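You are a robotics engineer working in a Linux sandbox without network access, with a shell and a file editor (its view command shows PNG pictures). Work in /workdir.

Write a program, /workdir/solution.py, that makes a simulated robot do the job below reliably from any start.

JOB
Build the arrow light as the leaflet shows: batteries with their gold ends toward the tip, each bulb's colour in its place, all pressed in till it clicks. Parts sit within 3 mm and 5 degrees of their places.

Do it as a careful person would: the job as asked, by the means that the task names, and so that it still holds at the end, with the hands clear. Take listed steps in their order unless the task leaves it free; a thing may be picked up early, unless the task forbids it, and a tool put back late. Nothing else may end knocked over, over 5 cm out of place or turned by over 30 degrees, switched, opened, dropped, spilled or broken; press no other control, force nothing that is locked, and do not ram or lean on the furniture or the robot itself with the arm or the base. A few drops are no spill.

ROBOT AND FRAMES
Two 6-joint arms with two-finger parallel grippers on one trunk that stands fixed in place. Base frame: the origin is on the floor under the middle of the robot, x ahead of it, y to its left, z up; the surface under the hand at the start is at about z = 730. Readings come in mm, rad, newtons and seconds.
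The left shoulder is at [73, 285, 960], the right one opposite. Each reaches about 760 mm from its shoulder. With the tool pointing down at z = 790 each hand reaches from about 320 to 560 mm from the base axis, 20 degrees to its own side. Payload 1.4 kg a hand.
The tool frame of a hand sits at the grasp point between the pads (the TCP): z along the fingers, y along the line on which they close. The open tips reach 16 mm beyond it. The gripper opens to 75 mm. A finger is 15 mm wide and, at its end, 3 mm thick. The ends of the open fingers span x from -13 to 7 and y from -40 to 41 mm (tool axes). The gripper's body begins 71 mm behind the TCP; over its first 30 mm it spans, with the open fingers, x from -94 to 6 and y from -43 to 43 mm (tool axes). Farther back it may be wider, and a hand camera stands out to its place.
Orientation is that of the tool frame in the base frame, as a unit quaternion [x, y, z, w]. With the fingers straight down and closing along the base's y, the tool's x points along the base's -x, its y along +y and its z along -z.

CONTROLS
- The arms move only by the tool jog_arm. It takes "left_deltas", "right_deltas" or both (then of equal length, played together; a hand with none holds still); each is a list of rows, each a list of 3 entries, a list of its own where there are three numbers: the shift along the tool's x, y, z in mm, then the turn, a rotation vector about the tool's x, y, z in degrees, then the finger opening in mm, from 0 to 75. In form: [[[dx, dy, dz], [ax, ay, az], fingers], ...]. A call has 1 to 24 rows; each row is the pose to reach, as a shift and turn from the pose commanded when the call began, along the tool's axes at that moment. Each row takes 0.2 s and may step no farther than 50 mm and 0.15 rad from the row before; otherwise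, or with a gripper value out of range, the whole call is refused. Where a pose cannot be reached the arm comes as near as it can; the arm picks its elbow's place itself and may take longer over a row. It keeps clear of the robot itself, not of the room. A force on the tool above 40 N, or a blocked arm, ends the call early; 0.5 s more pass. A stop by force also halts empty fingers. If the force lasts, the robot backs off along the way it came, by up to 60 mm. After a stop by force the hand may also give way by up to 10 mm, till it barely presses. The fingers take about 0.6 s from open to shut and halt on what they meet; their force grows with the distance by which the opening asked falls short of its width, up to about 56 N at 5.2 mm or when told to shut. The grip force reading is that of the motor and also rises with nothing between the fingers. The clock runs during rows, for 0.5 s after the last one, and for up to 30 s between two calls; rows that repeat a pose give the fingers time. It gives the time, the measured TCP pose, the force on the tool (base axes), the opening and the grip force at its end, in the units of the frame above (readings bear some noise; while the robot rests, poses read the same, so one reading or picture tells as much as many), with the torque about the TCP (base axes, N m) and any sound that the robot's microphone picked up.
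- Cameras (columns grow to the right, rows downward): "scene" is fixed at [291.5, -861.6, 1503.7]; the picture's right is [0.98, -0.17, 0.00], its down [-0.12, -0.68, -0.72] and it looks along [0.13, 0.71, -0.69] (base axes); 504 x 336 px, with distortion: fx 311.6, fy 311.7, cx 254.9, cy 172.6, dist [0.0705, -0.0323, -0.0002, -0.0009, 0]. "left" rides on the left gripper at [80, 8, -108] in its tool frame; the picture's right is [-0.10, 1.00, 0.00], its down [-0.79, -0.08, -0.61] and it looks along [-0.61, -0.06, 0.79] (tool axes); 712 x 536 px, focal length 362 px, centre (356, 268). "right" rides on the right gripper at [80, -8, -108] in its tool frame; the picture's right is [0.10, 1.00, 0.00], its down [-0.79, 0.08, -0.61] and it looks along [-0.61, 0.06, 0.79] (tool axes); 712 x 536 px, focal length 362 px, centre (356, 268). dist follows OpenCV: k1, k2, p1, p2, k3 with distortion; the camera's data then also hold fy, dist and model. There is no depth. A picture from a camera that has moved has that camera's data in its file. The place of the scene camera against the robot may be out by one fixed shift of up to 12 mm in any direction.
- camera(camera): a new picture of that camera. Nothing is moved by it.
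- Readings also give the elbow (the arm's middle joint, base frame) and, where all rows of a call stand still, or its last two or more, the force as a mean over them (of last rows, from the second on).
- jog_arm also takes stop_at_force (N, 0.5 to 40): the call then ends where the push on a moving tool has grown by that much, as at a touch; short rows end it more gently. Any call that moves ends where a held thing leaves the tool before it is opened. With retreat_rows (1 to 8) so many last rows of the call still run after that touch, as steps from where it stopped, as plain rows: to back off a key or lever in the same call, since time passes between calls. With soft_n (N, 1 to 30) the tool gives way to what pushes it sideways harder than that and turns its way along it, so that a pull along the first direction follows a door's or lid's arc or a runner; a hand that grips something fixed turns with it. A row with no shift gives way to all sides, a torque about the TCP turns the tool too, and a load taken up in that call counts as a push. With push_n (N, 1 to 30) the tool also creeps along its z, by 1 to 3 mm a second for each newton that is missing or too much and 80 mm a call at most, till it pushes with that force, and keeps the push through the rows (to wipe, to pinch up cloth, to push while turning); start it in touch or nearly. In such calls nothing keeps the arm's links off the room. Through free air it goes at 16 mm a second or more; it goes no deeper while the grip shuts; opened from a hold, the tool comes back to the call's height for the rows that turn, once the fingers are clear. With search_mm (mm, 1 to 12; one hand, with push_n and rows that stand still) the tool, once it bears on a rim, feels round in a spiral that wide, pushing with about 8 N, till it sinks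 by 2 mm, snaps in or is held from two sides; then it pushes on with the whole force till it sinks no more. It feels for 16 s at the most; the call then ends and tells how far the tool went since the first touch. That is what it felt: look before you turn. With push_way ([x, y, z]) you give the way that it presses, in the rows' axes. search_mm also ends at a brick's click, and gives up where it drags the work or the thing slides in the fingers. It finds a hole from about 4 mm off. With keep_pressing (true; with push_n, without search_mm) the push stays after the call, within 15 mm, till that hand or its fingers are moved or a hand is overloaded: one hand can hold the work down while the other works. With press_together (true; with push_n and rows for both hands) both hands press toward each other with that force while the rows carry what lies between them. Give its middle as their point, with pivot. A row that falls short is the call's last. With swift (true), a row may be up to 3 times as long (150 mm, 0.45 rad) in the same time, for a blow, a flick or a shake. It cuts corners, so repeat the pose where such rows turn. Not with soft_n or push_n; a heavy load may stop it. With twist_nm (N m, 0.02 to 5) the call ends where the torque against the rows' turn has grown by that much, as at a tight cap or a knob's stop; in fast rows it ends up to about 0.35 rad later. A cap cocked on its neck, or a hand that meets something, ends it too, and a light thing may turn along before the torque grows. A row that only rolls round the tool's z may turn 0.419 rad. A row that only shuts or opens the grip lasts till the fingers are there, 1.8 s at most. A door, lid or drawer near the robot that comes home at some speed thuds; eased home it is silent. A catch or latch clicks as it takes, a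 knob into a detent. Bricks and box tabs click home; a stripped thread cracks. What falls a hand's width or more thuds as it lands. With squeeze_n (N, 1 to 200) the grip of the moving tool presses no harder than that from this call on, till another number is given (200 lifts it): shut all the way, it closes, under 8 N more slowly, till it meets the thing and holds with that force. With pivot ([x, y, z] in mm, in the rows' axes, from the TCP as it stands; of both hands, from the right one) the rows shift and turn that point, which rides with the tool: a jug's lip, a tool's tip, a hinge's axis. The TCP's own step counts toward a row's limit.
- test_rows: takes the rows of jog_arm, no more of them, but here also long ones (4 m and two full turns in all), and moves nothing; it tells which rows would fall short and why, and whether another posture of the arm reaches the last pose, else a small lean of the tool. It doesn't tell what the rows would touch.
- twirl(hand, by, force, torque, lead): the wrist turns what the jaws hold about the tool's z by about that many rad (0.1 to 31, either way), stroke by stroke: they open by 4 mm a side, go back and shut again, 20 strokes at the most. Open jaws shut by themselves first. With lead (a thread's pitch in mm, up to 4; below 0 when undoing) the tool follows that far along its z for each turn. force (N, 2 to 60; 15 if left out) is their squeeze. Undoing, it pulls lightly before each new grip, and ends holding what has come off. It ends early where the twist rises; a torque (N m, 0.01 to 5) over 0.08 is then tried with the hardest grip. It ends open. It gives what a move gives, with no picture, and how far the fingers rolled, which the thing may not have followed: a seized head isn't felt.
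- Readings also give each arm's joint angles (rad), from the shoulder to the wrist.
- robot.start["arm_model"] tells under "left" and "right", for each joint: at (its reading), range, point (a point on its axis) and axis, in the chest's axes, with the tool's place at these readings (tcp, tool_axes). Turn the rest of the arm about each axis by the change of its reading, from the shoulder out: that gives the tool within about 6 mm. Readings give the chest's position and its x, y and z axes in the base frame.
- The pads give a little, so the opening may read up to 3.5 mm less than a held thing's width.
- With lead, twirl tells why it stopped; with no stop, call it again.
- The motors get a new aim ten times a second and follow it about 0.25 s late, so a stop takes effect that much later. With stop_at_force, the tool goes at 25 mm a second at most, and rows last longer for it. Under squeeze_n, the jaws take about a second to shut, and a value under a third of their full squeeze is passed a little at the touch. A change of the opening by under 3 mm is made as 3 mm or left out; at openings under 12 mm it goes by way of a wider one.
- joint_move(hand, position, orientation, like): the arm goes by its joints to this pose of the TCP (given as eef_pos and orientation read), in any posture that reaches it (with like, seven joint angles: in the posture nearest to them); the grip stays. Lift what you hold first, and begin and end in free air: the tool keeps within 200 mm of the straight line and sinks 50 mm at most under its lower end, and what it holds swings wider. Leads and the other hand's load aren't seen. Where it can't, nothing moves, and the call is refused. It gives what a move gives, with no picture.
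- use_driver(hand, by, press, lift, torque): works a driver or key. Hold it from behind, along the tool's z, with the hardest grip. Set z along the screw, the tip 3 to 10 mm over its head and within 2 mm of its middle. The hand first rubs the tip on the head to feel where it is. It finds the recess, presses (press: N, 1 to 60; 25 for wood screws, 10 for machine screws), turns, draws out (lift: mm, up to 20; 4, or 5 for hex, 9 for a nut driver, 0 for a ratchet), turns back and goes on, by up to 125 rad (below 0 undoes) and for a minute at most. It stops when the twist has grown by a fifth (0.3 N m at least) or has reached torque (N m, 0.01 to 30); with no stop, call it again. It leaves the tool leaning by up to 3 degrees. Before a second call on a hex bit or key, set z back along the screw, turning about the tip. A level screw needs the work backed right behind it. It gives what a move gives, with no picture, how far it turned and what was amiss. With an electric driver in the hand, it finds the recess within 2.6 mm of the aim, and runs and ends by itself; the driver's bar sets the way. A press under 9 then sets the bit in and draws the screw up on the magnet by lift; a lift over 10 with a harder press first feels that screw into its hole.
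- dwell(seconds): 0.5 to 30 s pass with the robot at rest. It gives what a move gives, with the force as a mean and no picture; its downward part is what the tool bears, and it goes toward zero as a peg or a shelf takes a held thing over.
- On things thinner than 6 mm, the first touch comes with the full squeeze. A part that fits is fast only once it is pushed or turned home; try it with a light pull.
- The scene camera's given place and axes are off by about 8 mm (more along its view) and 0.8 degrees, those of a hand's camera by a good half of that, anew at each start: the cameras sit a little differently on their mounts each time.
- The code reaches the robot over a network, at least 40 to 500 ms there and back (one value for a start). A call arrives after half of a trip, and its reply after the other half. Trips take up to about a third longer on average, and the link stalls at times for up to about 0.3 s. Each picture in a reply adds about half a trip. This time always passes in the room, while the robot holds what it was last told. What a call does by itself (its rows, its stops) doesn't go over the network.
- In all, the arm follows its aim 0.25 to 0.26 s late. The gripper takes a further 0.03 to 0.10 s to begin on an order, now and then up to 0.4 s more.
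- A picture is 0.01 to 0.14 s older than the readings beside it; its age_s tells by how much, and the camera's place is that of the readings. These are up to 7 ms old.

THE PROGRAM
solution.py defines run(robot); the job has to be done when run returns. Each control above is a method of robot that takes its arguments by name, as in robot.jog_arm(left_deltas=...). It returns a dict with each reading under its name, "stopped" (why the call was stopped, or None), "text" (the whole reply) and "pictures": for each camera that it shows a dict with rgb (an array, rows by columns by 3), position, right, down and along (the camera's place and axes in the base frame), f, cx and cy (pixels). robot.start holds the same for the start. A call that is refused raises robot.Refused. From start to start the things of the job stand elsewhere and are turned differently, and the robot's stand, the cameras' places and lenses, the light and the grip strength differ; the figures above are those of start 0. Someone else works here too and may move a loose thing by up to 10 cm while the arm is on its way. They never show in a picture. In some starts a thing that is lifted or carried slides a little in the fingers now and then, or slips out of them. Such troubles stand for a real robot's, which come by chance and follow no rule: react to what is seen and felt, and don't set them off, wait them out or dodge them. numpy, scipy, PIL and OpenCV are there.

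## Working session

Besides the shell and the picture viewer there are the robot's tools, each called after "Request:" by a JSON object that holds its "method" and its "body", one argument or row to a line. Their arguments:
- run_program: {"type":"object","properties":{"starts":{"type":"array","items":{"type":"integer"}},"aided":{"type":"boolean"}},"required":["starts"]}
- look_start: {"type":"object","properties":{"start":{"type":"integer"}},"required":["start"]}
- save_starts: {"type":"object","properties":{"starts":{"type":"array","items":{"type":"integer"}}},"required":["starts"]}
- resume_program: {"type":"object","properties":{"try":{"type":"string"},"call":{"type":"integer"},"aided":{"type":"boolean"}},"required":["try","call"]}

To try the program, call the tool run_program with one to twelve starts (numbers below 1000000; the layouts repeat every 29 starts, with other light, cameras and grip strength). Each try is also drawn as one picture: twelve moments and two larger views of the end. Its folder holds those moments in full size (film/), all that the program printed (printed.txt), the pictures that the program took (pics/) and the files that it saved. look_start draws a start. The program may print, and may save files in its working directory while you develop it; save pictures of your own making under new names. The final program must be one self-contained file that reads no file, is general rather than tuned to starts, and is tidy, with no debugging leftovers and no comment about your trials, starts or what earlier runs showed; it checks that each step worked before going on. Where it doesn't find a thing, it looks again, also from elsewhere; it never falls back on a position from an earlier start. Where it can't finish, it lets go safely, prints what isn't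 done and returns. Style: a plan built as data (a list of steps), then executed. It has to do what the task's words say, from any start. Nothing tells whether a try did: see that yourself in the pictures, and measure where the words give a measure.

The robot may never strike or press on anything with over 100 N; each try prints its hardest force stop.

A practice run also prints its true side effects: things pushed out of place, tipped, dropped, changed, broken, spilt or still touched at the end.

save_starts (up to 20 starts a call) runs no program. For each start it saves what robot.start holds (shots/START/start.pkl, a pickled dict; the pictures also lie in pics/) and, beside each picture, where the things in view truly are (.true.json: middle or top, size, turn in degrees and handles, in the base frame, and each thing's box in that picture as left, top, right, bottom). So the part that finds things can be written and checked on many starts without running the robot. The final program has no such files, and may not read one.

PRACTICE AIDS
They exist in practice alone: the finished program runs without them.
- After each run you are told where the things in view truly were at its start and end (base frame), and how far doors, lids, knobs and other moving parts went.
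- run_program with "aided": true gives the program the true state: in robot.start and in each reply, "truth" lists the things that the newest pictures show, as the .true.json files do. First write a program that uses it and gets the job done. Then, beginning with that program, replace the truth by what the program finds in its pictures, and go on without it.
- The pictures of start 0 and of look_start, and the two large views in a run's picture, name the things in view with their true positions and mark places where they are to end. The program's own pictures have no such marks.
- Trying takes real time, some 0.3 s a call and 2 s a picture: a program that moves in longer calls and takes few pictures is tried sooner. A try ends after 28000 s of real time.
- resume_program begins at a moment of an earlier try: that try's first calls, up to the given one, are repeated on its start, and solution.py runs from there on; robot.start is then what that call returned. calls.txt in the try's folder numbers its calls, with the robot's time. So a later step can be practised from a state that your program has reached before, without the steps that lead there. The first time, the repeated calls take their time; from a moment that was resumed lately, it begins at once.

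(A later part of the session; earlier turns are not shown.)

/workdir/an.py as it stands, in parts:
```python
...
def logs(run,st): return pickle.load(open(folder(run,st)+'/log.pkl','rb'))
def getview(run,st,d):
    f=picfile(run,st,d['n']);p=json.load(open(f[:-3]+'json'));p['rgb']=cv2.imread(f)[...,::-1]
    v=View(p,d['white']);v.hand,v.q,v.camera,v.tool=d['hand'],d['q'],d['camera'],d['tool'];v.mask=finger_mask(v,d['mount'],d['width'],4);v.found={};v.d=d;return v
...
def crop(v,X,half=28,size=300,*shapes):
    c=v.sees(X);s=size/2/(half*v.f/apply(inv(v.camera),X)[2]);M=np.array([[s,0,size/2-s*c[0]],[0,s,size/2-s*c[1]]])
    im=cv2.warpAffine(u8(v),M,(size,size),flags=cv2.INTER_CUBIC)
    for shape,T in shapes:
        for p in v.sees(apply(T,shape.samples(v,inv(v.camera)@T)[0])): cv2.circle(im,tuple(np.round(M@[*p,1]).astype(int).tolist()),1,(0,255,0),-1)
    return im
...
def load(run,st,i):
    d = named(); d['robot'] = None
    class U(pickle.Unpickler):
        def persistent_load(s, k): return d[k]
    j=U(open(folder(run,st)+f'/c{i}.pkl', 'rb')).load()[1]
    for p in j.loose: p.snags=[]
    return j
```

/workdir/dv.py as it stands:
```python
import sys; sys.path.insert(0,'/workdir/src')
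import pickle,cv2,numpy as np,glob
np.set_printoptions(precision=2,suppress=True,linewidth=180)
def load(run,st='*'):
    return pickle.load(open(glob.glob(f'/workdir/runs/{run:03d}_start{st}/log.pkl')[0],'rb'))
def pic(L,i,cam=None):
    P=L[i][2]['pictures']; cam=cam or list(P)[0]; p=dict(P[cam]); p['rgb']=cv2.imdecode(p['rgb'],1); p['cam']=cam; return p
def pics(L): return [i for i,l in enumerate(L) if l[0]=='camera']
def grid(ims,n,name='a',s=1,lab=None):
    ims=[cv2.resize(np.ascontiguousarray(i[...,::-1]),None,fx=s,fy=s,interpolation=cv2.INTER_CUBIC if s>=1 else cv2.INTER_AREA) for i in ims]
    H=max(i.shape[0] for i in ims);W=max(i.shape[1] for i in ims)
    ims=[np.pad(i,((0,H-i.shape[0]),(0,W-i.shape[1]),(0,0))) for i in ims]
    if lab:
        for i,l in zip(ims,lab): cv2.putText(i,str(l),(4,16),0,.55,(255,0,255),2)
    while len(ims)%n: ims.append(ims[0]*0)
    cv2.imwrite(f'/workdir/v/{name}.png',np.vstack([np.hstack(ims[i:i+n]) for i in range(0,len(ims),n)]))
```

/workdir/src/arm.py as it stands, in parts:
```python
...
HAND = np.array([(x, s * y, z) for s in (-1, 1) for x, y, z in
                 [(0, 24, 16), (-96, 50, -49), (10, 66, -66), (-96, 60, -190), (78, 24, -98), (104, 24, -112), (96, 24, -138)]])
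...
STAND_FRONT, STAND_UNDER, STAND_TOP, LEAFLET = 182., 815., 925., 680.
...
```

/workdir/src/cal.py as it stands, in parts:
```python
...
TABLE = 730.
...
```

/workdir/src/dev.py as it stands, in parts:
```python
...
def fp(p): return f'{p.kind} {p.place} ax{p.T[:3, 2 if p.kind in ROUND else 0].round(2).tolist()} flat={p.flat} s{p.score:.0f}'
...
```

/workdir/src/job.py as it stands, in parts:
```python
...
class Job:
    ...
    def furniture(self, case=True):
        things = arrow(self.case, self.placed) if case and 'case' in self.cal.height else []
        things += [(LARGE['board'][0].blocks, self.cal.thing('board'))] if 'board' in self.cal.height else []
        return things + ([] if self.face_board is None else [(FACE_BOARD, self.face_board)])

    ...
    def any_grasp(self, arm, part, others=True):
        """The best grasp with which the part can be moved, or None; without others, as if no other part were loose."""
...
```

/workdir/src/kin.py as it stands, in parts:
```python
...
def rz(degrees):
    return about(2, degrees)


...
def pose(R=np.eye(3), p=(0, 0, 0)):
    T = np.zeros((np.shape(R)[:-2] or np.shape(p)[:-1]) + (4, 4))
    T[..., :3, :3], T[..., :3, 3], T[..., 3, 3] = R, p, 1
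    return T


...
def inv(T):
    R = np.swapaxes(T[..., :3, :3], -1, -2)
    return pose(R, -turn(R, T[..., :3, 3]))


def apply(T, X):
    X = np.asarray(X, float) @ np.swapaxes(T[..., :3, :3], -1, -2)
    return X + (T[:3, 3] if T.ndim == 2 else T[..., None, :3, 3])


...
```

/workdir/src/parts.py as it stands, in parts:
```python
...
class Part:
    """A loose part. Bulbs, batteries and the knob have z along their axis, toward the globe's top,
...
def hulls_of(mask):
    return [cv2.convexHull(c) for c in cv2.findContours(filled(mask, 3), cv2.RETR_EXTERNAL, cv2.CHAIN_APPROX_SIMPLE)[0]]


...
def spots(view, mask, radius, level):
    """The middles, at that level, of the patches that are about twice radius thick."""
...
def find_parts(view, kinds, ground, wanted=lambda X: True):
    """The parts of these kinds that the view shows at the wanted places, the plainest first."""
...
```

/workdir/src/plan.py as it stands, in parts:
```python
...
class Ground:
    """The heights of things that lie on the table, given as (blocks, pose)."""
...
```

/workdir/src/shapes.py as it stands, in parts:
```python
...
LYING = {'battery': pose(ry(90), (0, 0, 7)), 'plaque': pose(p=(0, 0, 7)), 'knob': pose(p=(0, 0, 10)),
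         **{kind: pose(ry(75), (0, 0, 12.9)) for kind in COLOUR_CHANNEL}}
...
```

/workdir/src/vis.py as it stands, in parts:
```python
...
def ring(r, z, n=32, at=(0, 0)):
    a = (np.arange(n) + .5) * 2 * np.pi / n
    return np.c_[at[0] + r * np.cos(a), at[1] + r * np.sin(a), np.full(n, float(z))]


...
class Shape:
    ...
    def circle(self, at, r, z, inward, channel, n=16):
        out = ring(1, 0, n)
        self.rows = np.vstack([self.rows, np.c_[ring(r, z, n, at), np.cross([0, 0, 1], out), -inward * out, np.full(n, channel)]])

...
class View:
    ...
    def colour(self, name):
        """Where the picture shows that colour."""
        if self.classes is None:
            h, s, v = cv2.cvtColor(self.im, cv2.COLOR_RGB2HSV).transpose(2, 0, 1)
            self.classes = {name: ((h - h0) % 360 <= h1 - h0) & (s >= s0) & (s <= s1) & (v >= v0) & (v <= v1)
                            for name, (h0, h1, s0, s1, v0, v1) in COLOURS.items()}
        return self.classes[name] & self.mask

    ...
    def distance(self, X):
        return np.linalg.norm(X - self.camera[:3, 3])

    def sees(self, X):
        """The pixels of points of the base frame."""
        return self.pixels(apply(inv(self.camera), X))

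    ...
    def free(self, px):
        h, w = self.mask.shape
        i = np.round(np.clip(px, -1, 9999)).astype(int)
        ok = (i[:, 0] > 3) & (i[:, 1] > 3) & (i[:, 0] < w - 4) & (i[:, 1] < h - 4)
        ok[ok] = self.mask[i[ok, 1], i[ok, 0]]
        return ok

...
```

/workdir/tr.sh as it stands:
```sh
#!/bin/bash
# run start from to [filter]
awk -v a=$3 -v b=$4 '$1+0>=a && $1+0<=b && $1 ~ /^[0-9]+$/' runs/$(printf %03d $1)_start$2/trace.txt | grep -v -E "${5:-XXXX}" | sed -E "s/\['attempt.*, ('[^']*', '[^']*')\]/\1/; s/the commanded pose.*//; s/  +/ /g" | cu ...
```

```bash
cd /workdir && ls runs/034_start9 runs/034_start9/film; grep -n -i "stand\|table\|mount\|trunk" start0/pics/*.true.json 2>/dev/null | head; ls shots/9; python3 -c "
import json,glob
for f in glob.glob('shots/9/pics/*scene*.true.json'): 
    d=json.load(open(f)); print(json.dumps(d)[:3000])
"; cat src/kin.py
```

```text
runs/034_start9:
c0.pkl
c1.pkl
c2.pkl
c3.pkl
c4.pkl
c5.pkl
c6.pkl
c7.pkl
c8.pkl
calls.txt
film
film.png
log.pkl
pics
printed.txt
solution.py
trace.txt

runs/034_start9/film:
00_0s.png
01_41s.png
02_84s.png
03_137s.png
04_199s.png
05_282s.png
06_393s.png
07_550s.png
08_759s.png
09_887s.png
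10_1039s.png
11_1169s.png
pics
start.pkl
{"time_s": 0.0, "things": [{"name": "arrow light case", "centre": [474.0, -51.0, 754.0], "size": [285.0, 200.0, 48.0], "yaw": -1.0, "tilt": 0, "foot_top_z": [730.0, 778.0], "box": [218, 142, 289, 192]}, {"name": "teal arrow face", "centre": [484.0, 296.0, 760.0], "size": [285.0, 200.0, 18.0], "yaw": -100.0, "tilt": 0, "foot_top_z": [751.0, 769.0], "box": [170, 210, 240, 291]}, {"name": "white party plaque", "centre": [540.0, -430.0, 746.0], "size": [104.0, 28.0, 14.0], "yaw": -90.0, "tilt": 0, "foot_top_z": [739.0, 753.0], "box": [263, 84, 277, 104]}, {"name": "black switch knob", "centre": [420.0, 437.0, 749.0], "size": [22.0, 22.0, 20.0], "yaw": -100.0, "tilt": 0, "foot_top_z": [739.0, 759.0], "box": [206, 288, 213, 296]}, {"name": "blue and gold battery", "centre": [507.0, -195.0, 745.0], "size": [50.0, 14.0, 14.0], "yaw": -91.0, "tilt": 19, "foot_top_z": [730.0, 760.0], "box": [254, 131, 261, 143]}, {"name": "blue and gold battery", "centre": [596.0, -437.0, 746.0], "size": [50.0, 14.0, 14.0], "yaw": 150.0, "tilt": 0, "foot_top_z": [739.0, 753.0], "box": [254, 85, 264, 94]}, {"name": "red push-in bulb", "centre": [430.0, -455.0, 762.0], "size": [26.0, 26.0, 47.0], "yaw": -90.0, "tilt": 0, "foot_top_z": [739.0, 786.0], "box": [294, 89, 300, 97]}, {"name": "yellow push-in bulb", "centre": [534.0, -163.0, 743.0], "size": [26.0, 26.0, 47.0], "yaw": 54.0, "tilt": 90, "foot_top_z": [727.0, 758.0], "box": [243, 136, 252, 144]}, {"name": "blue push-in bulb", "centre": [364.0, -194.0, 741.0], "size": [26.0, 26.0, 47.0], "yaw": -169.0, "tilt": 74, "foot_top_z": [718.0, 764.0]}, {"name": "red push-in bulb", "centre": [635.0, -374.0, 741.0], "size": [26.0, 26.0, 47.0], "yaw": -59.0, "tilt": 75, "foot_top_z": [720.0, 762.0], "box": [241, 95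, 249, 102]}, {"name": "yellow push-in bulb", "centre": [576.0, -519.0, 741.0], "size": [26.0, 26.0, 47.0], "yaw": -150.0, "tilt": 75, "foot_top_z": [717.0, 765.0], "box": [266, 76, 272, 83]}, {"name": "blue push-in bulb", "centre": [585.0, -252.0, 750.0], "size": [26.0, 26.0, 47.0], "yaw": 42.0, "tilt": 75, "foot_top_z": [729.0, 771.0], "box": [242, 115, 249, 126]}, {"name": "red push-in bulb", "centre": [397.0, -378.0, 750.0], "size": [26.0, 26.0, 47.0], "yaw": 108.0, "tilt": 75, "foot_top_z": [729.0, 771.0]}, {"name": "yellow push-in bulb", "centre": [589.0, -301.0, 750.0], "size": [26.0, 26.0, 47.0], "yaw": 145.0, "tilt": 75, "foot_top_z": [729.0, 771.0], "box": [243, 107, 254, 114]}, {"name": "blue push-in bulb", "centre": [490.0, -501.0, 743.0], "size": [26.0, 26.0, 47.0], "yaw": -37.0, "tilt": 96, "foot_top_z": [723.0, 764.0], "box": [282, 83, 291, 89]}, {"name": "arrow face board", "centre": [485.0, 299.0, 740.0], "size": [300.0, 220.0, 21.0], "yaw": -100.0, "tilt": 0, "foot_top_z": [730.0, 751.0], "box": [157, 200, 261, 304]}]}
"""Builds the arrow light: case, batteries, face, knob, plaque and bulbs, in the leaflet's order.

Lengths are in mm. A pose is a 4x4 matrix in the base frame; many functions also take stacks of poses.
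"""
import copy
import itertools
from collections import namedtuple

import cv2
import numpy as np
from scipy.spatial import ConvexHull
from scipy.spatial.transform import Rotation as Rot

# ---------------------------------------------------------------- poses and kinematics

UP = np.array([0., 0, 1])
SIDE = {'left': 1, 'right': -1}
LIM = np.array([[-2.583, 3.019], [-1.536, 2.059], [0.035, 3.054], [-1.536, 1.536], [0.035, 3.107], [-2.059, 2.059]])


def unit(v):
    v = np.asarray(v, float)
    return v / np.maximum(np.linalg.norm(v, axis=-1, keepdims=True), 1e-9)


def rotm(v):
    return cv2.Rodrigues(np.asarray(v, float).reshape(3, 1))[0]


def about(axis, degrees):
    angle, i, j = np.radians(degrees), (axis + 1) % 3, (axis + 2) % 3
    R = np.zeros(np.shape(angle) + (3, 3))
    R[..., axis, axis], R[..., i, i], R[..., j, j] = 1, np.cos(angle), np.cos(angle)
    R[..., j, i], R[..., i, j] = np.sin(angle), -np.sin(angle)
    return R


def rx(degrees):
    return about(0, degrees)


def ry(degrees):
    return about(1, degrees)


def rz(degrees):
    return about(2, degrees)


def down(yaw=0, lean=0, roll=0):
    """The fingers point down and lean toward yaw; the camera is on the side away from yaw."""
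    return rz(yaw) @ ry(180 - lean) @ rx(roll)


def onto(a, b):
    """The least turn that takes the direction a to b."""
    axis = np.cross(a, b)
    return rotm(unit(axis) * np.arctan2(np.linalg.norm(axis), np.dot(a, b)))


def heading(v):
    return np.degrees(np.arctan2(v[1], v[0]))


def pose(R=np.eye(3), p=(0, 0, 0)):
    T = np.zeros((np.shape(R)[:-2] or np.shape(p)[:-1]) + (4, 4))
    T[..., :3, :3], T[..., :3, 3], T[..., 3, 3] = R, p, 1
    return T


def turn(R, v):
    return (R @ np.asarray(v, float)[..., None])[..., 0]


def inv(T):
    R = np.swapaxes(T[..., :3, :3], -1, -2)
    return pose(R, -turn(R, T[..., :3, 3]))


def apply(T, X):
    X = np.asarray(X, float) @ np.swapaxes(T[..., :3, :3], -1, -2)
    return X + (T[:3, 3] if T.ndim == 2 else T[..., None, :3, 3])


def raised(T, height):
    return pose(T[..., :3, :3], T[..., :3, 3] + height * UP)


def pinned(R, point, X):
    """The pose, turned by R, whose own point lies at X."""
    return pose(R, X - turn(R, point))


def nudge(T, x):
    """T after a small turn x[:3] and shift x[3:] in its own frame."""
    return T @ pose(rotm(x[:3]), x[3:])


def gap(T, U):
    """The small turn and shift in T's frame that lead from T to U."""
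    D = inv(T) @ U
    return np.r_[Rot.from_matrix(D[:3, :3]).as_rotvec(), D[:3, 3]]


def combinations(*choices):
    """One array for each choice, together running through all their combinations."""
    return np.array(list(itertools.product(*choices)), float).T


def fk(hand, q, jacobian=False, stretch=(0, 0)):
    """The tool's pose at the joint angles q, with the upper arm and the forearm longer by stretch."""
    s = SIDE[hand]
    points = np.array([[x, 300. * s, z] for x, z in [(60, 919), (80, 960), (80, 1224), (20, 1469), (20, 1543), (20, 1543)]])
    points[2:] += stretch[0] * UP
    points[3:] += stretch[1] * unit([-60, 0, 245])
    axes = np.array([[0, 0, -s], [0, 1, 0], [0, 1, 0], [0, 1, 0], [-s, 0, 0], [0, 1, 0.]])
    R, p, tool = np.eye(3), np.zeros(3), pose(rx(90 * s), points[5] + [44, -166.3 * s, 0])
    for point, axis, angle in zip(points, axes, q):
        point_now, axis_now = R @ point + p, R @ axis
        R = R @ rotm(axis * angle)
        p = point_now - R @ point
        point[:], axis[:] = point_now, axis_now
    T = pose(R, p) @ tool
    return (T, np.vstack([np.cross(axes, T[:3, 3] - points).T, axes.T])) if jacobian else T


def ik(hand, T, stretch=(0, 0)):
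    """The joint angles, elbow up, that put the tool at T."""
    s, upper, fore = SIDE[hand], 264 + stretch[0], np.hypot(60, 245) + stretch[1]
    wrist = T[..., :3, 3] - T[..., :3, :3] @ [44, 0, 166.3] - [60, 300 * s, 960]
    swing = np.arctan2(wrist[..., 1], wrist[..., 0])
    R = rz(-np.degrees(swing)) @ T[..., :3, :3]
    pitch, bend = np.arctan2(R[..., 0, 2], R[..., 2, 2]) % (2 * np.pi), np.arccos(np.clip(-s * R[..., 1, 2], -1, 1))
    out, high = np.hypot(wrist[..., 0], wrist[..., 1]) - 20 - 74 * np.sin(pitch), wrist[..., 2] - 74 * np.cos(pitch)
    fold = np.arccos(np.clip((out ** 2 + high ** 2 - upper ** 2 - fore ** 2) / (2 * upper * fore), -1, 1))
    shoulder = np.arctan2(out, high) - np.arctan2(fore * np.sin(fold), upper + fore * np.cos(fold))
    elbow = fold + np.arctan2(60, 245)
    x = turn(rx(s * np.degrees(bend)) @ ry(-np.degrees(pitch)), R[..., 0])
    return np.stack([-s * swing, shoulder, elbow, pitch - shoulder - elbow, bend, np.arctan2(-x[..., 2], x[..., 0])], -1)
```

View /workdir/runs/034_start9/film/11_1169s.png

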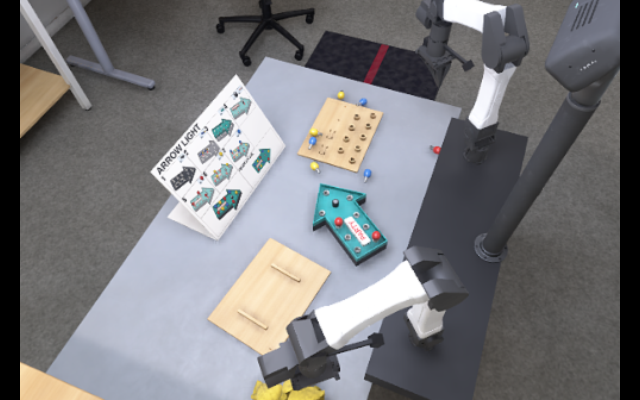

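```bash
cd /workdir && cat runs/034_start9/printed.txt; ./tr.sh 34 9 489 640 | head -80; grep -n "STAND_" src/*.py
```

```text
battery in the middle: the battery cannot go in as it is held
battery in the middle: the battery cannot go in as it is held
red bulb on the wing: no way to take the red
red bulb on the wing: no way to take the red
red bulb on the wing: no way to take the red
red bulb on the wing: no way to take the red
red bulb on the wing: no way to take the red
red bulb on the wing: no way to take the red
red bulb on the wing: development limit
GAVE UP red bulb on the wing
clicked 6 clock 1168.8 cpu 95
 489 1033 look r ['case'] (369.2,-1.6,-35.4) err[-1.8 0.4 0. ] dyaw0.6
 489 1033 shows True err[-2.5 0.7 -0.5]
 489 1033 ======== 8 red bulb on the wing cpu 82
 492 1040 look r ['board', 'case'] (370.2,-2.7,-35.7) err[-0.8 -0.7 0. ] dyaw0.3
 495 1045 look r ['case'] (370.2,-2.7,-35.7) err[-0.8 -0.7 0. ] dyaw0.3
 498 1049 look r [] 
 501 1054 look r ['board', 'case'] (370.0,-2.3,-35.7) err[-1. -0.3 0. ] dyaw0.3
 504 1058 look r ['board', 'case'] (369.9,-2.1,-35.7) err[-1.1 -0.1 0. ] dyaw0.3
 507 1063 look r ['case'] (370.0,-2.1,-35.8) err[-1. -0.1 0. ] dyaw0.2
 510 1068 look r [] 
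 513 1073 look r ['board'] 
 513 1073 inspect red [ 170.2 -382.5 742.3] ax[-0.88, 0.4, 0.26] flat=True s29 err[-2.9 -1.1 -1. ]
 513 1073 neighbour_in_the_way red [ 170.2 -382.5 742.3] ax[-0.88, 0.4, 0.26] flat=True s29
 513 1073 FAILED no way to take the red 'new:2447', 'neighbour_in_the_way:2097'
 513 1073 recover held False width 4.2
 516 1078 look r ['case'] (369.9,-2.1,-35.8) err[-1.1 -0.1 0. ] dyaw0.2
 519 1085 look r [] 
 522 1090 look r ['board'] 
 522 1090 inspect red [ 170. -382.4 742.5] ax[-0.87, 0.41, 0.26] flat=True s29 err[-3.1 -1. -0.8]
 522 1090 neighbour_in_the_way red [ 170. -382.4 742.5] ax[-0.87, 0.41, 0.26] flat=True s29
 522 1090 FAILED no way to take the red 'new:2447', 'neighbour_in_the_way:2097'
 522 1090 recover held False width 4.2
 525 1095 look r ['case'] (369.9,-2.1,-35.8) err[-1.1 -0.1 0. ] dyaw0.2
 528 1102 look r [] 
 531 1107 look r ['board'] 
 531 1107 inspect red [ 170.1 -382.4 742.3] ax[-0.87, 0.41, 0.26] flat=True s29 err[-3. -1.2 -1. ]
 531 1107 neighbour_in_the_way red [ 170.1 -382.4 742.3] ax[-0.87, 0.41, 0.26] flat=True s29
 531 1107 FAILED no way to take the red 'new:2447', 'neighbour_in_the_way:2097'
 531 1107 recover held False width 4.2
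 534 1112 look r ['case'] (369.8,-2.1,-35.8) err[-1.2 -0.1 0. ] dyaw0.2
 537 1118 look r [] 
 540 1123 look r ['board'] 
 540 1123 inspect red [ 170.1 -382.3 742.4] ax[-0.88, 0.41, 0.26] flat=True s29 err[-3. -1. -0.9]
 540 1123 neighbour_in_the_way red [ 170.1 -382.3 742.4] ax[-0.88, 0.41, 0.26] flat=True s29
 540 1123 FAILED no way to take the red 'new:2447', 'neighbour_in_the_way:2097'
 540 1123 recover held False width 4.2
 543 1129 look r ['case'] (369.8,-2.1,-35.8) err[-1.2 -0.1 0. ] dyaw0.2
 546 1135 look r [] 
 549 1140 look r ['board'] 
 549 1140 inspect red [ 170.3 -382.5 742.4] ax[-0.88, 0.41, 0.26] flat=True s30 err[-2.8 -1.1 -0.9]
 549 1140 neighbour_in_the_way red [ 170.3 -382.5 742.4] ax[-0.88, 0.41, 0.26] flat=True s30
 549 1140 FAILED no way to take the red 'new:2447', 'neighbour_in_the_way:2097'
 549 1140 recover held False width 4.2
 552 1146 look r ['case'] (369.8,-2.1,-35.8) err[-1.2 -0.1 0. ] dyaw0.2
 555 1152 look r [] 
 558 1157 look r ['board'] 
 558 1157 inspect red [ 170. -382.4 742.4] ax[-0.88, 0.41, 0.26] flat=True s29 err[-3.1 -1.1 -0.9]
 558 1157 neighbour_in_the_way red [ 170. -382.4 742.4] ax[-0.88, 0.41, 0.26] flat=True s29
 558 1157 FAILED no way to take the red 'new:2447', 'neighbour_in_the_way:2097'
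 558 1157 recover held False width 4.2
 558 1157 recover held False width 4.2
src/arm.py:9:STAND_FRONT, STAND_UNDER, STAND_TOP, LEAFLET = 182., 815., 925., 680.
src/arm.py:29:    return ((z > floor) & ((x > STAND_FRONT) | (z > STAND_TOP)) & ((x < LEAFLET + .45 * (z - TABLE)) | (y < -200) | (HAND[:, 2] > 0))).all(-1)
src/arm.py:171:        lack = (np.interp(x, [STAND_FRONT - 22, STAND_FRONT], [STAND_TOP, CLEAR]) - z).max()
src/job.py:369:        free = (feet[..., 0].min(1) > STAND_FRONT) & (feet[..., 0].max(1) < LEAFLET) & (room >= 9)
```

```bash
cd /workdir && cat > t50.py <<'E'
exec(open('an.py').read())
ims=[]
for s in (0,9,3,5,12,20):
    d=pickle.load(open(f'shots/{s}/start.pkl','rb'))
    p=d['pictures']['scene']; im=cv2.resize(p['rgb'],None,fx=1.5,fy=1.5,interpolation=cv2.INTER_CUBIC).copy()
    R=np.array([p['right'],p['down'],p['along']]); 
    def pr(X):
        c=(np.array(X,float)-p['position'])@R.T
        K=np.array([[p['f'],0,p['cx']],[0,p.get('fy',p['f']),p['cy']],[0,0,1]])
        return cv2.projectPoints(c.reshape(-1,1,3),np.zeros(3),np.zeros(3),K,np.array(p.get('dist',[0]*5),float))[0].reshape(-1,2)*1.5+.25
    print(s,np.round(p['position']))
    for z,col in ((900,(255,0,0)),):
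        X=[(160,y,z) for y in range(-420,421,30)]+[(x,y,z) for x in range(-100,161,20) for y in (-420,420)]
        for q in pr(X): cv2.circle(im,tuple(np.round(q).astype(int).tolist()),1,col,-1)
    X=[(150,y,730) for y in range(-700,701,30)]
    for q in pr(X): cv2.circle(im,tuple(np.round(q).astype(int).tolist()),1,(0,255,0),-1)
    ims.append(im)
grid(ims,2)
E
python3 t50.py
```

```text
0 [ 292. -862. 1504.]
9 [ 133.  718. 1999.]
3 [ 157. 1048. 1701.]
5 [ 226.  686. 1530.]
12 [-325. -424. 1469.]
20 [-768. -962. 1813.]
```

View /workdir/v/a.png

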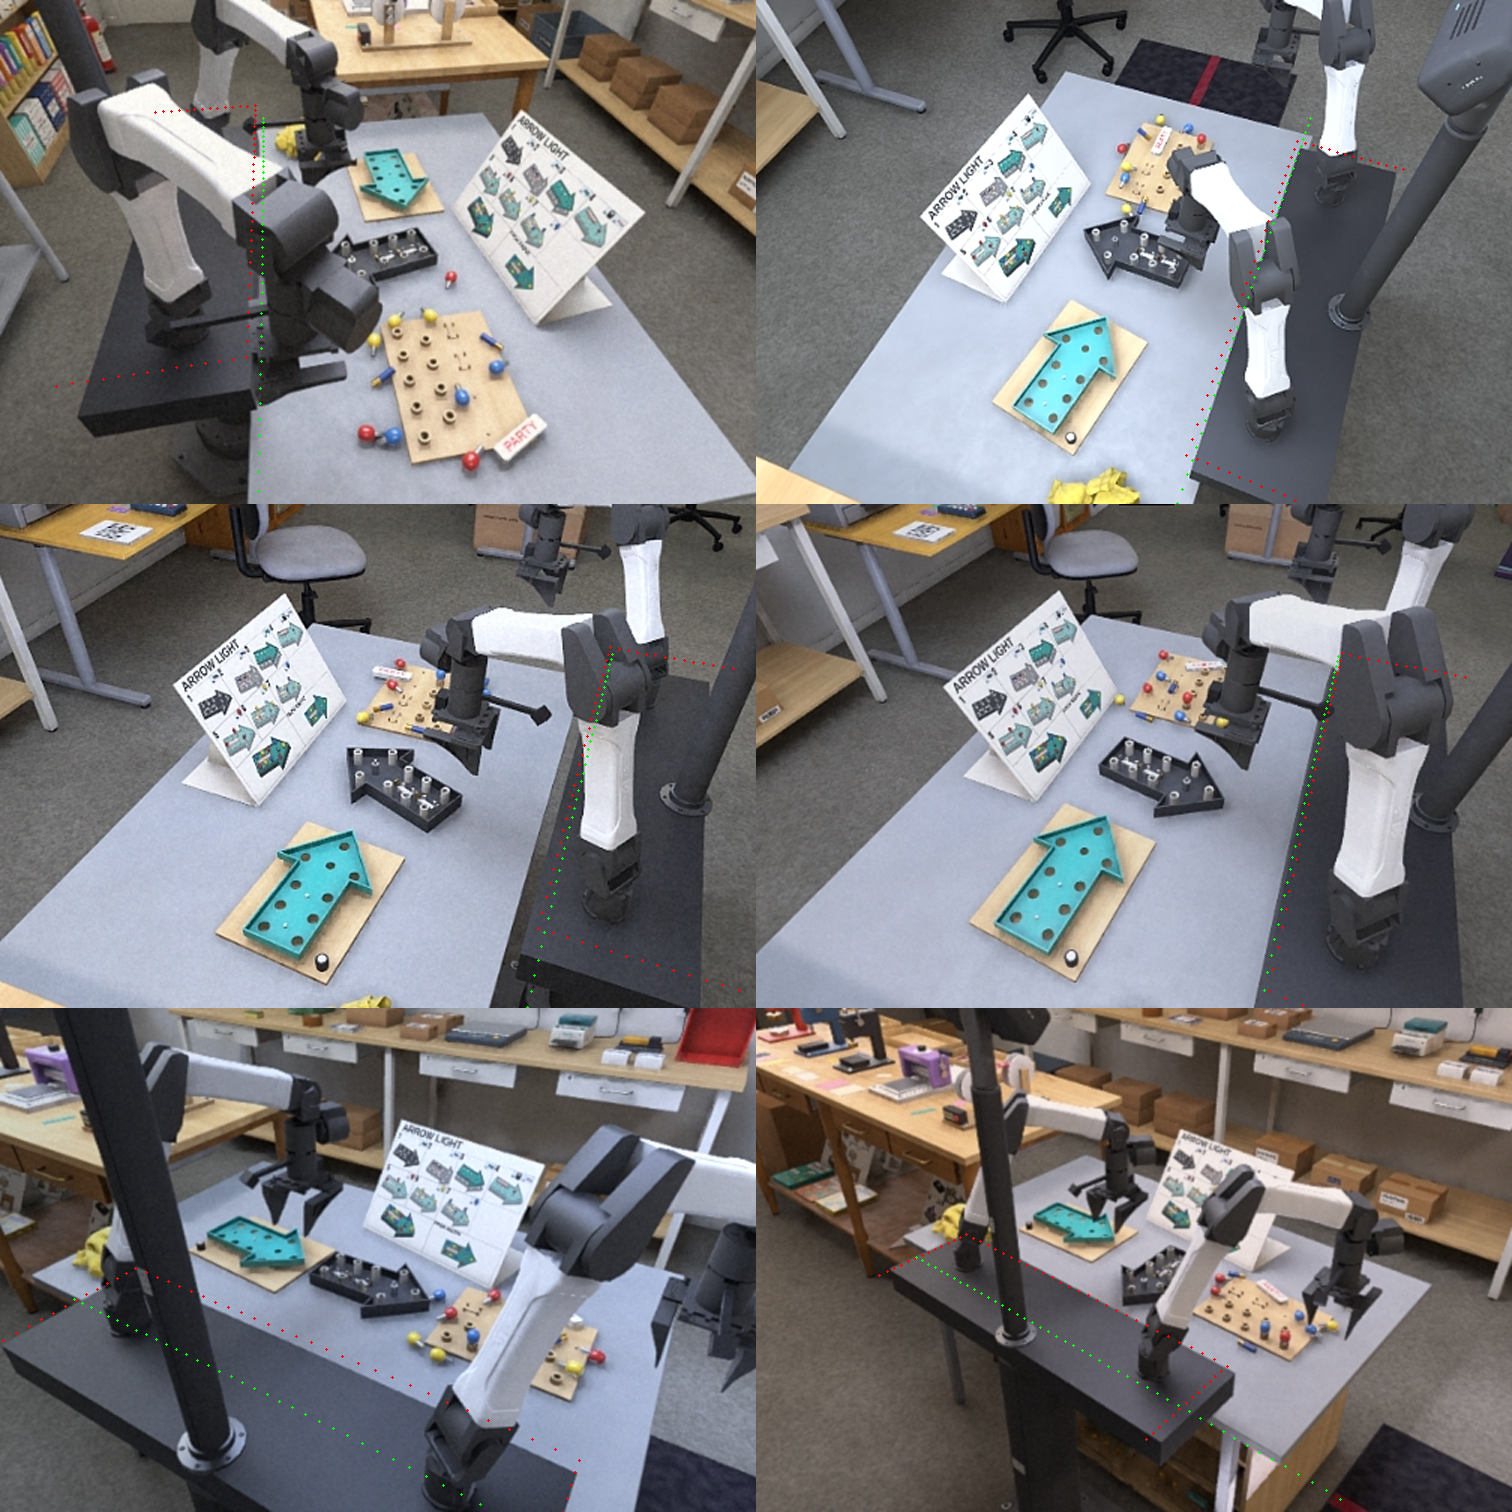

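```bash
cd /workdir && cat > t50.py <<'E'
exec(open('an.py').read())
ims=[]
x0,x1,yy,z0,z1=map(float,sys.argv[1:6])
for s in (0,9,3,20,12,7):
    d=pickle.load(open(f'shots/{s}/start.pkl','rb'))
    p=d['pictures']['scene']; im=cv2.resize(p['rgb'],None,fx=1.5,fy=1.5,interpolation=cv2.INTER_CUBIC).copy()
    im=(255*(im/255.)**.6).astype(np.uint8)
    R=np.array([p['right'],p['down'],p['along']]); 
    def pr(X):
        c=(np.array(X,float)-p['position'])@R.T
        K=np.array([[p['f'],0,p['cx']],[0,p.get('fy',p['f']),p['cy']],[0,0,1]])
        return cv2.projectPoints(c.reshape(-1,1,3),np.zeros(3),np.zeros(3),K,np.array(p.get('dist',[0]*5),float))[0].reshape(-1,2)*1.5+.25
    for z,col in ((z1,(255,0,0)),(z0,(0,255,0))):
        X=[(x,y,z) for y in np.linspace(-yy,yy,31) for x in (x0,x1)]+[(x,y,z) for x in np.linspace(x0,x1,12) for y in (-yy,yy)]
        for q in pr(X): cv2.circle(im,tuple(np.round(q).astype(int).tolist()),1,col,-1)
    ims.append(im)
grid(ims,2)
E
python3 t50.py -80 160 450 830 880
```

```text
(no output)
```

View /workdir/v/a.png

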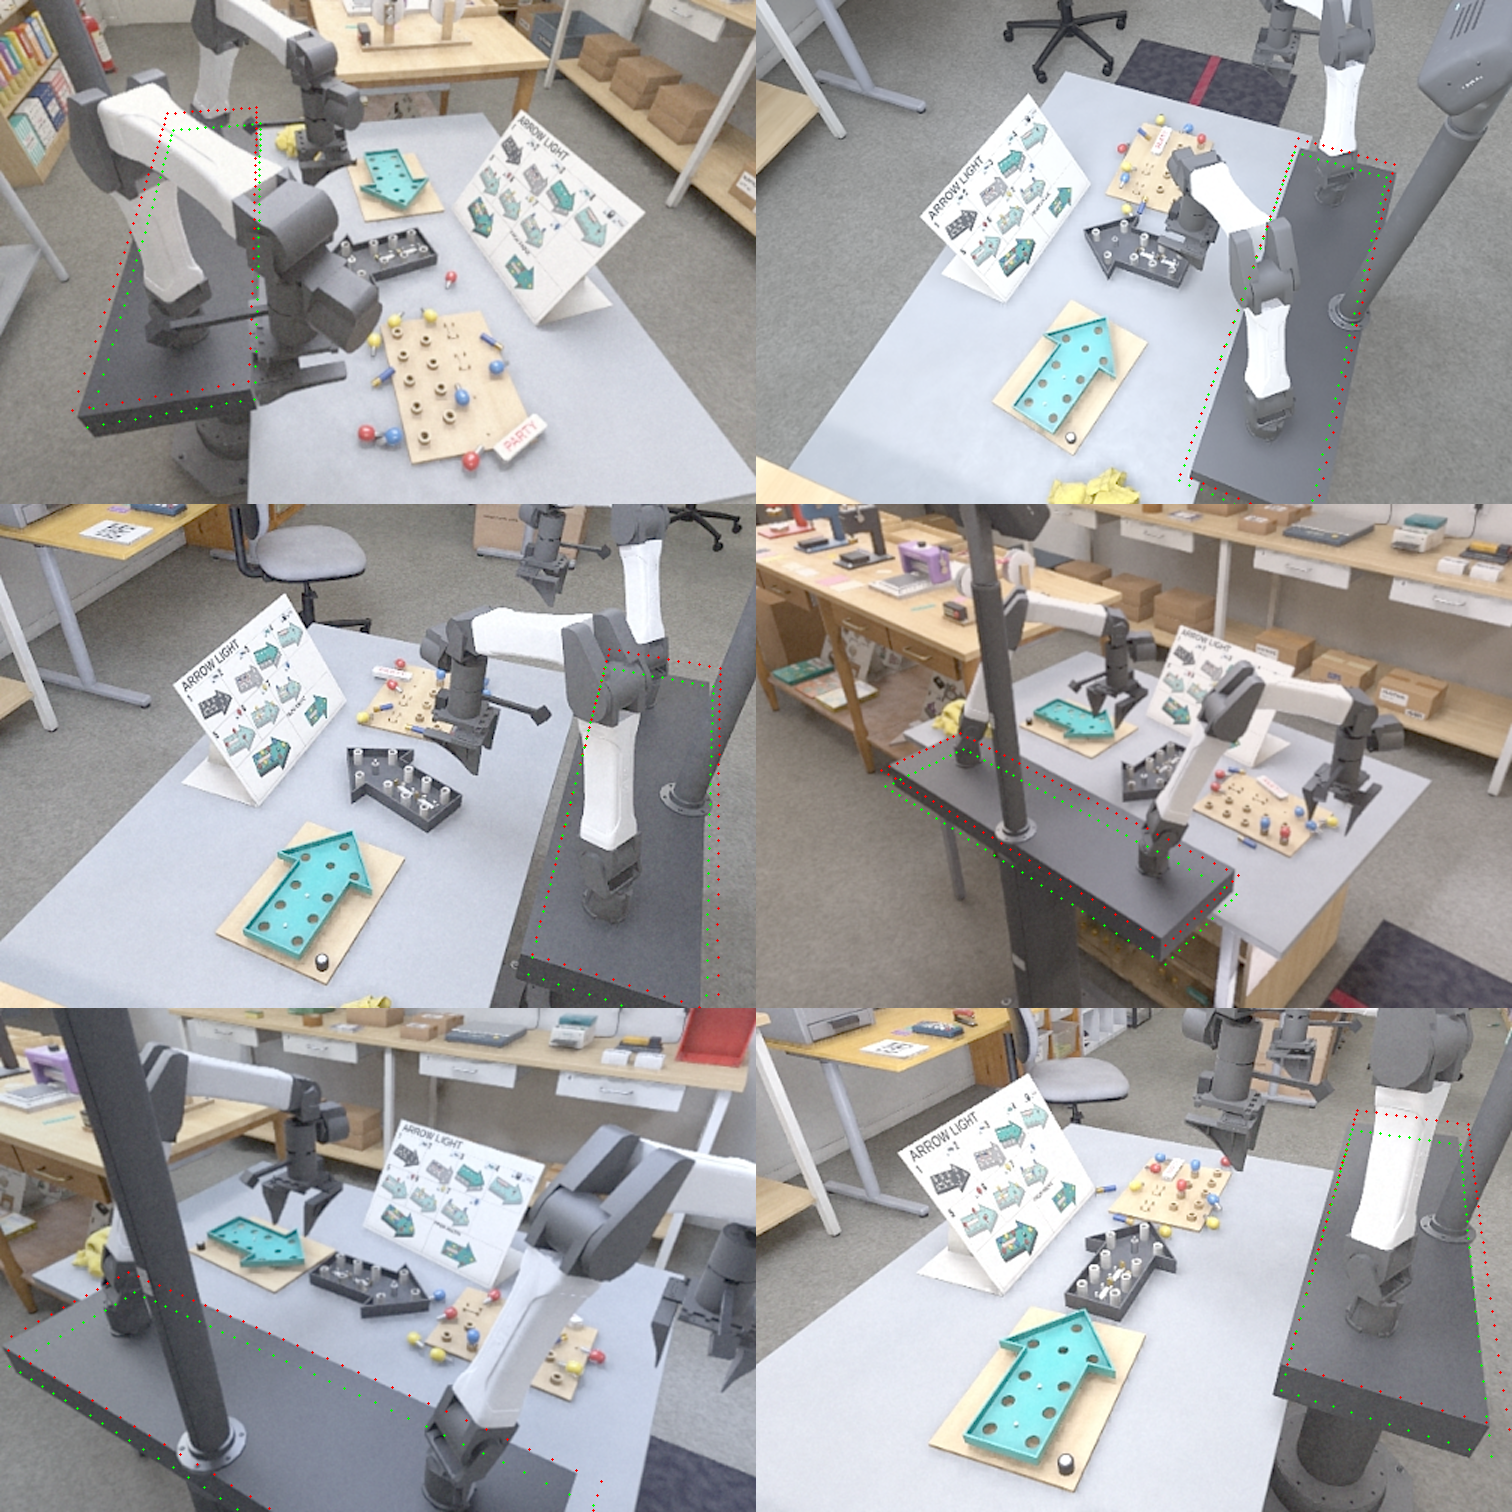

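```bash
cd /workdir && cat > t51.py <<'E'
exec(open('an.py').read())
j=load(34,9,8); arm=j.arms['right']; j.loose=[]
old=in_room
def new(front,top,tipx):
    def f(T, floor=TABLE-20):
        x, y, z = np.moveaxis(apply(T, HAND), -1, 0)
        tips=HAND[:,2]>0
        return ((z > floor) & ((x > np.where(tips,tipx,front)) | (z > top)| (np.abs(y)>470)) & ((x < LEAFLET + .45 * (z - TABLE)) | (y < -200) | tips)).all(-1)
    return f
for name,f in (('old',old),('175/885/160',new(175,885,160)),('172/880/150',new(172,880,150))):
    in_room=f
    print(name)
    for y in (-200,-300,-383,-480):
        row=[]
        for x in (170,180,195,210,230):
            s=''
            for a in range(0,360,60):
                P=pose(rz(a),(x,y,TABLE))@LYING['red']
                g=j.any_grasp(arm,Part('red',P)); s+='#' if g else '.'
            row.append(s)
        print(y,*row,flush=True)
E
time python3 t51.py
```

```text
old
-200 ...... ...... #..#.. ###### ######
-300 ...... ...... #..#.. ###### ######
-383 ...... ...... #..#.. ###### ######
-480 ...... ...... #..#.. ###### ######
175/885/160
-200 ...... ###### ###### ###### ######
-300 ...... ###### ###### ###### ######
-383 ...... ###### ###### ###### ######
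-480 ###### ###### ###### ###### ######
172/880/150
-200 ###### ###### ###### ###### ######
-300 ###### ###### ###### ###### ######
-383 ###### ###### ###### ###### ######
-480 ###### ###### ###### ###### ######
real	1m17.659s
user	1m53.213s
sys	0m1.149s
```

```bash
cd /workdir && cat runs/034_start10/printed.txt; ./tr.sh 34 10 878 1100 | head -50; cat t46.py
```

```text
battery at the tail: the battery at the tail does not click
blue bulb on the wing: no blue is to be seen
blue bulb on the wing: no blue is to be seen
GAVE UP blue bulb on the wing
clicked 12 clock 1971.8 cpu 173
 878 1549 look r ['case'] (366.7,17.2,-50.3) err[-2.3 -0.8 0. ] dyaw0.7
 878 1549 shows True err[-1.9 -0.7 -0.5]
 878 1549 ======== 14 blue bulb on the wing cpu 148
 881 1554 look r ['board'] 
 884 1557 look r [] 
 884 1557 inspect NONE at blue [ 644.4 -253.1 751.4] ax[-0.76, -0.57, 0.31] flat=False s25
 887 1561 look r ['case'] (366.2,16.9,-50.4) err[-2.8 -1.1 0. ] dyaw0.6
 890 1564 look r ['case'] (366.4,16.7,-50.4) err[-2.6 -1.3 0. ] dyaw0.6
 893 1567 look r [] 
 896 1570 look r ['board', 'case'] (367.7,17.0,-50.3) err[-1.3 -1. 0. ] dyaw0.7
 899 1573 look r ['board', 'case'] (367.9,17.1,-50.4) err[-1.1 -0.9 0. ] dyaw0.6
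 902 1577 look r ['case'] (367.9,17.1,-50.4) err[-1.1 -0.9 0. ] dyaw0.6
 905 1580 look r ['board'] 
 908 1583 look r ['board'] 
 915 1594 look l ['case'] (367.8,17.1,-50.4) err[-1.2 -0.9 0. ] dyaw0.6
 918 1596 look l ['board', 'case'] (368.6,16.6,-50.4) err[-0.4 -1.4 0. ] dyaw0.6
 921 1600 look l [] 
 924 1604 look l ['case'] (368.5,16.6,-50.4) err[-0.5 -1.4 0. ] dyaw0.6
 927 1607 look l ['case'] (368.4,16.5,-50.3) err[-0.6 -1.5 0. ] dyaw0.7
 930 1610 look l ['case'] (368.4,16.5,-50.3) err[-0.6 -1.5 0. ] dyaw0.7
 933 1613 look l [] 
 936 1616 look l [] 
 943 1625 look r ['case'] (368.3,16.5,-50.3) err[-0.7 -1.5 0. ] dyaw0.7
 946 1629 look r [] 
 949 1632 look r [] 
 952 1635 look r ['board'] 
 955 1639 look r [] 
 958 1642 look r ['board'] 
 961 1646 look r ['board'] 
 964 1649 look r ['board'] 
 971 1659 look l ['case'] (368.2,16.4,-50.3) err[-0.8 -1.6 0. ] dyaw0.7
 974 1663 look l [] 
 977 1666 look l [] 
 980 1669 look l [] 
 983 1671 look l [] 
 986 1674 look l [] 
 989 1678 look l [] 
 992 1681 look l [] 
 999 1692 look r ['case'] (368.1,16.3,-50.3) err[-0.9 -1.7 0. ] dyaw0.7
1002 1695 look r ['case'] (368.1,16.2,-50.3) err[-0.9 -1.8 0. ] dyaw0.7
1005 1699 look r [] 
1008 1702 look r ['board', 'case'] (368.1,16.4,-50.3) err[-0.9 -1.6 0. ] dyaw0.7
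1011 1705 look r ['board'] 
1014 1708 look r [] 
1017 1711 look r ['board'] 
1020 1714 look r ['board'] 
1027 1728 look l ['case'] (368.2,16.4,-50.3) err[-0.8 -1.6 0. ] dyaw0.7
1030 1731 look l ['case'] (368.2,16.4,-50.3) err[-0.8 -1.6 0. ] dyaw0.7
1033 1734 look l ['case'] (368.2,16.4,-50.4) err[-0.8 -1.6 0. ] dyaw0.6
1036 1737 look l ['case'] (368.1,16.4,-50.4) err[-0.9 -1.6 0. ] dyaw0.6
exec(open('an.py').read())
import time
from multiprocessing import Pool
cv2.setNumThreads(1)
def one(st):
    j=load(31,st,1);out=[];g=Ground(j.furniture(False))
    for d in logs(31,st)[1][::7][:14]+[d for d in logs(31,st)[1] if st==10 and d['n']>900][::3]:
        v=getview(31,st,d)
        for p in find_parts(v,['red','yellow','blue','battery','knob','plaque'],g,lambda X:X[0]>680 and X[1]>-200):
            if p.place[0]>690: out.append(f"{st} {d['n']} {fp(p)} {terr(type('R',(),{'truth':d['truth']}),p.kind,p.T)}")
    return out
if __name__=='__main__':
    for o in Pool(2).map(one,(0,6,7,10,14,17,21,23),1): print(*o,sep='\n')
```

```bash
cd /workdir && cat > t52.py <<'E'
exec(open('an.py').read())
j=load(34,10,14);g=Ground(j.furniture())
X=np.array([724,-190,742.]);ims=[]
for d in logs(34,10)[1]:
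    if d['n']<878 or d['n']>1030: continue
    v=getview(34,10,d)
    px=v.sees(X)
    if apply(inv(v.camera),X)[2]>0 and v.free(px[None]).all():
        patches = cv2.drawContours(np.zeros(v.mask.shape, np.uint8), hulls_of(v.colour('blue')), -1, 1, -1)
        sp=[np.round(s) for s in spots(v,patches,13,TABLE+22) if np.linalg.norm(s-X)<50]
        r=v.sees(ring(28,X[2],16,X)); c,rr=np.round(r[v.free(r)]).astype(int).T
        f=[fp(p) for p in find_parts(v,['blue'],g,lambda Y:np.linalg.norm(Y-X)<60)]
        print(d['n'],d['hand'],px.round(),round(v.distance(X)),'ring',v.colour('table')[rr,c].sum(),sp,f)
        ims.append(crop(v,X,70,300))
print([t for t in logs(34,10)[1][-1]['truth']['things'] if 'blue push' in t['name']] if 0 else '')
grid(ims[:15],5)
E
python3 t52.py
```

```text
881 right [199. 224.] 273 ring 10 [array([ 726., -192.,  752.])] []
884 right [285. 244.] 317 ring 9 [] []
887 right [  6. 309.] 561 ring 5 [] []
890 right [129. 236.] 442 ring 9 [] []
893 right [335. 219.] 365 ring 8 [] []
905 right [685. 318.] 580 ring 8 [] []
908 right [663. 232.] 480 ring 9 [] []
921 left [ 62. 265.] 559 ring 8 [] []
924 left [ 90. 344.] 662 ring 8 [] []
949 right [419. 198.] 286 ring 10 [] []
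952 right [608. 263.] 361 ring 11 [] []
974 left [ 13. 213.] 446 ring 4 [] []
1005 right [256. 188.] 305 ring 11 [] []
1008 right [127. 307.] 379 ring 10 [] []
1030 left [552. 355.] 482 ring 5 [] []
```

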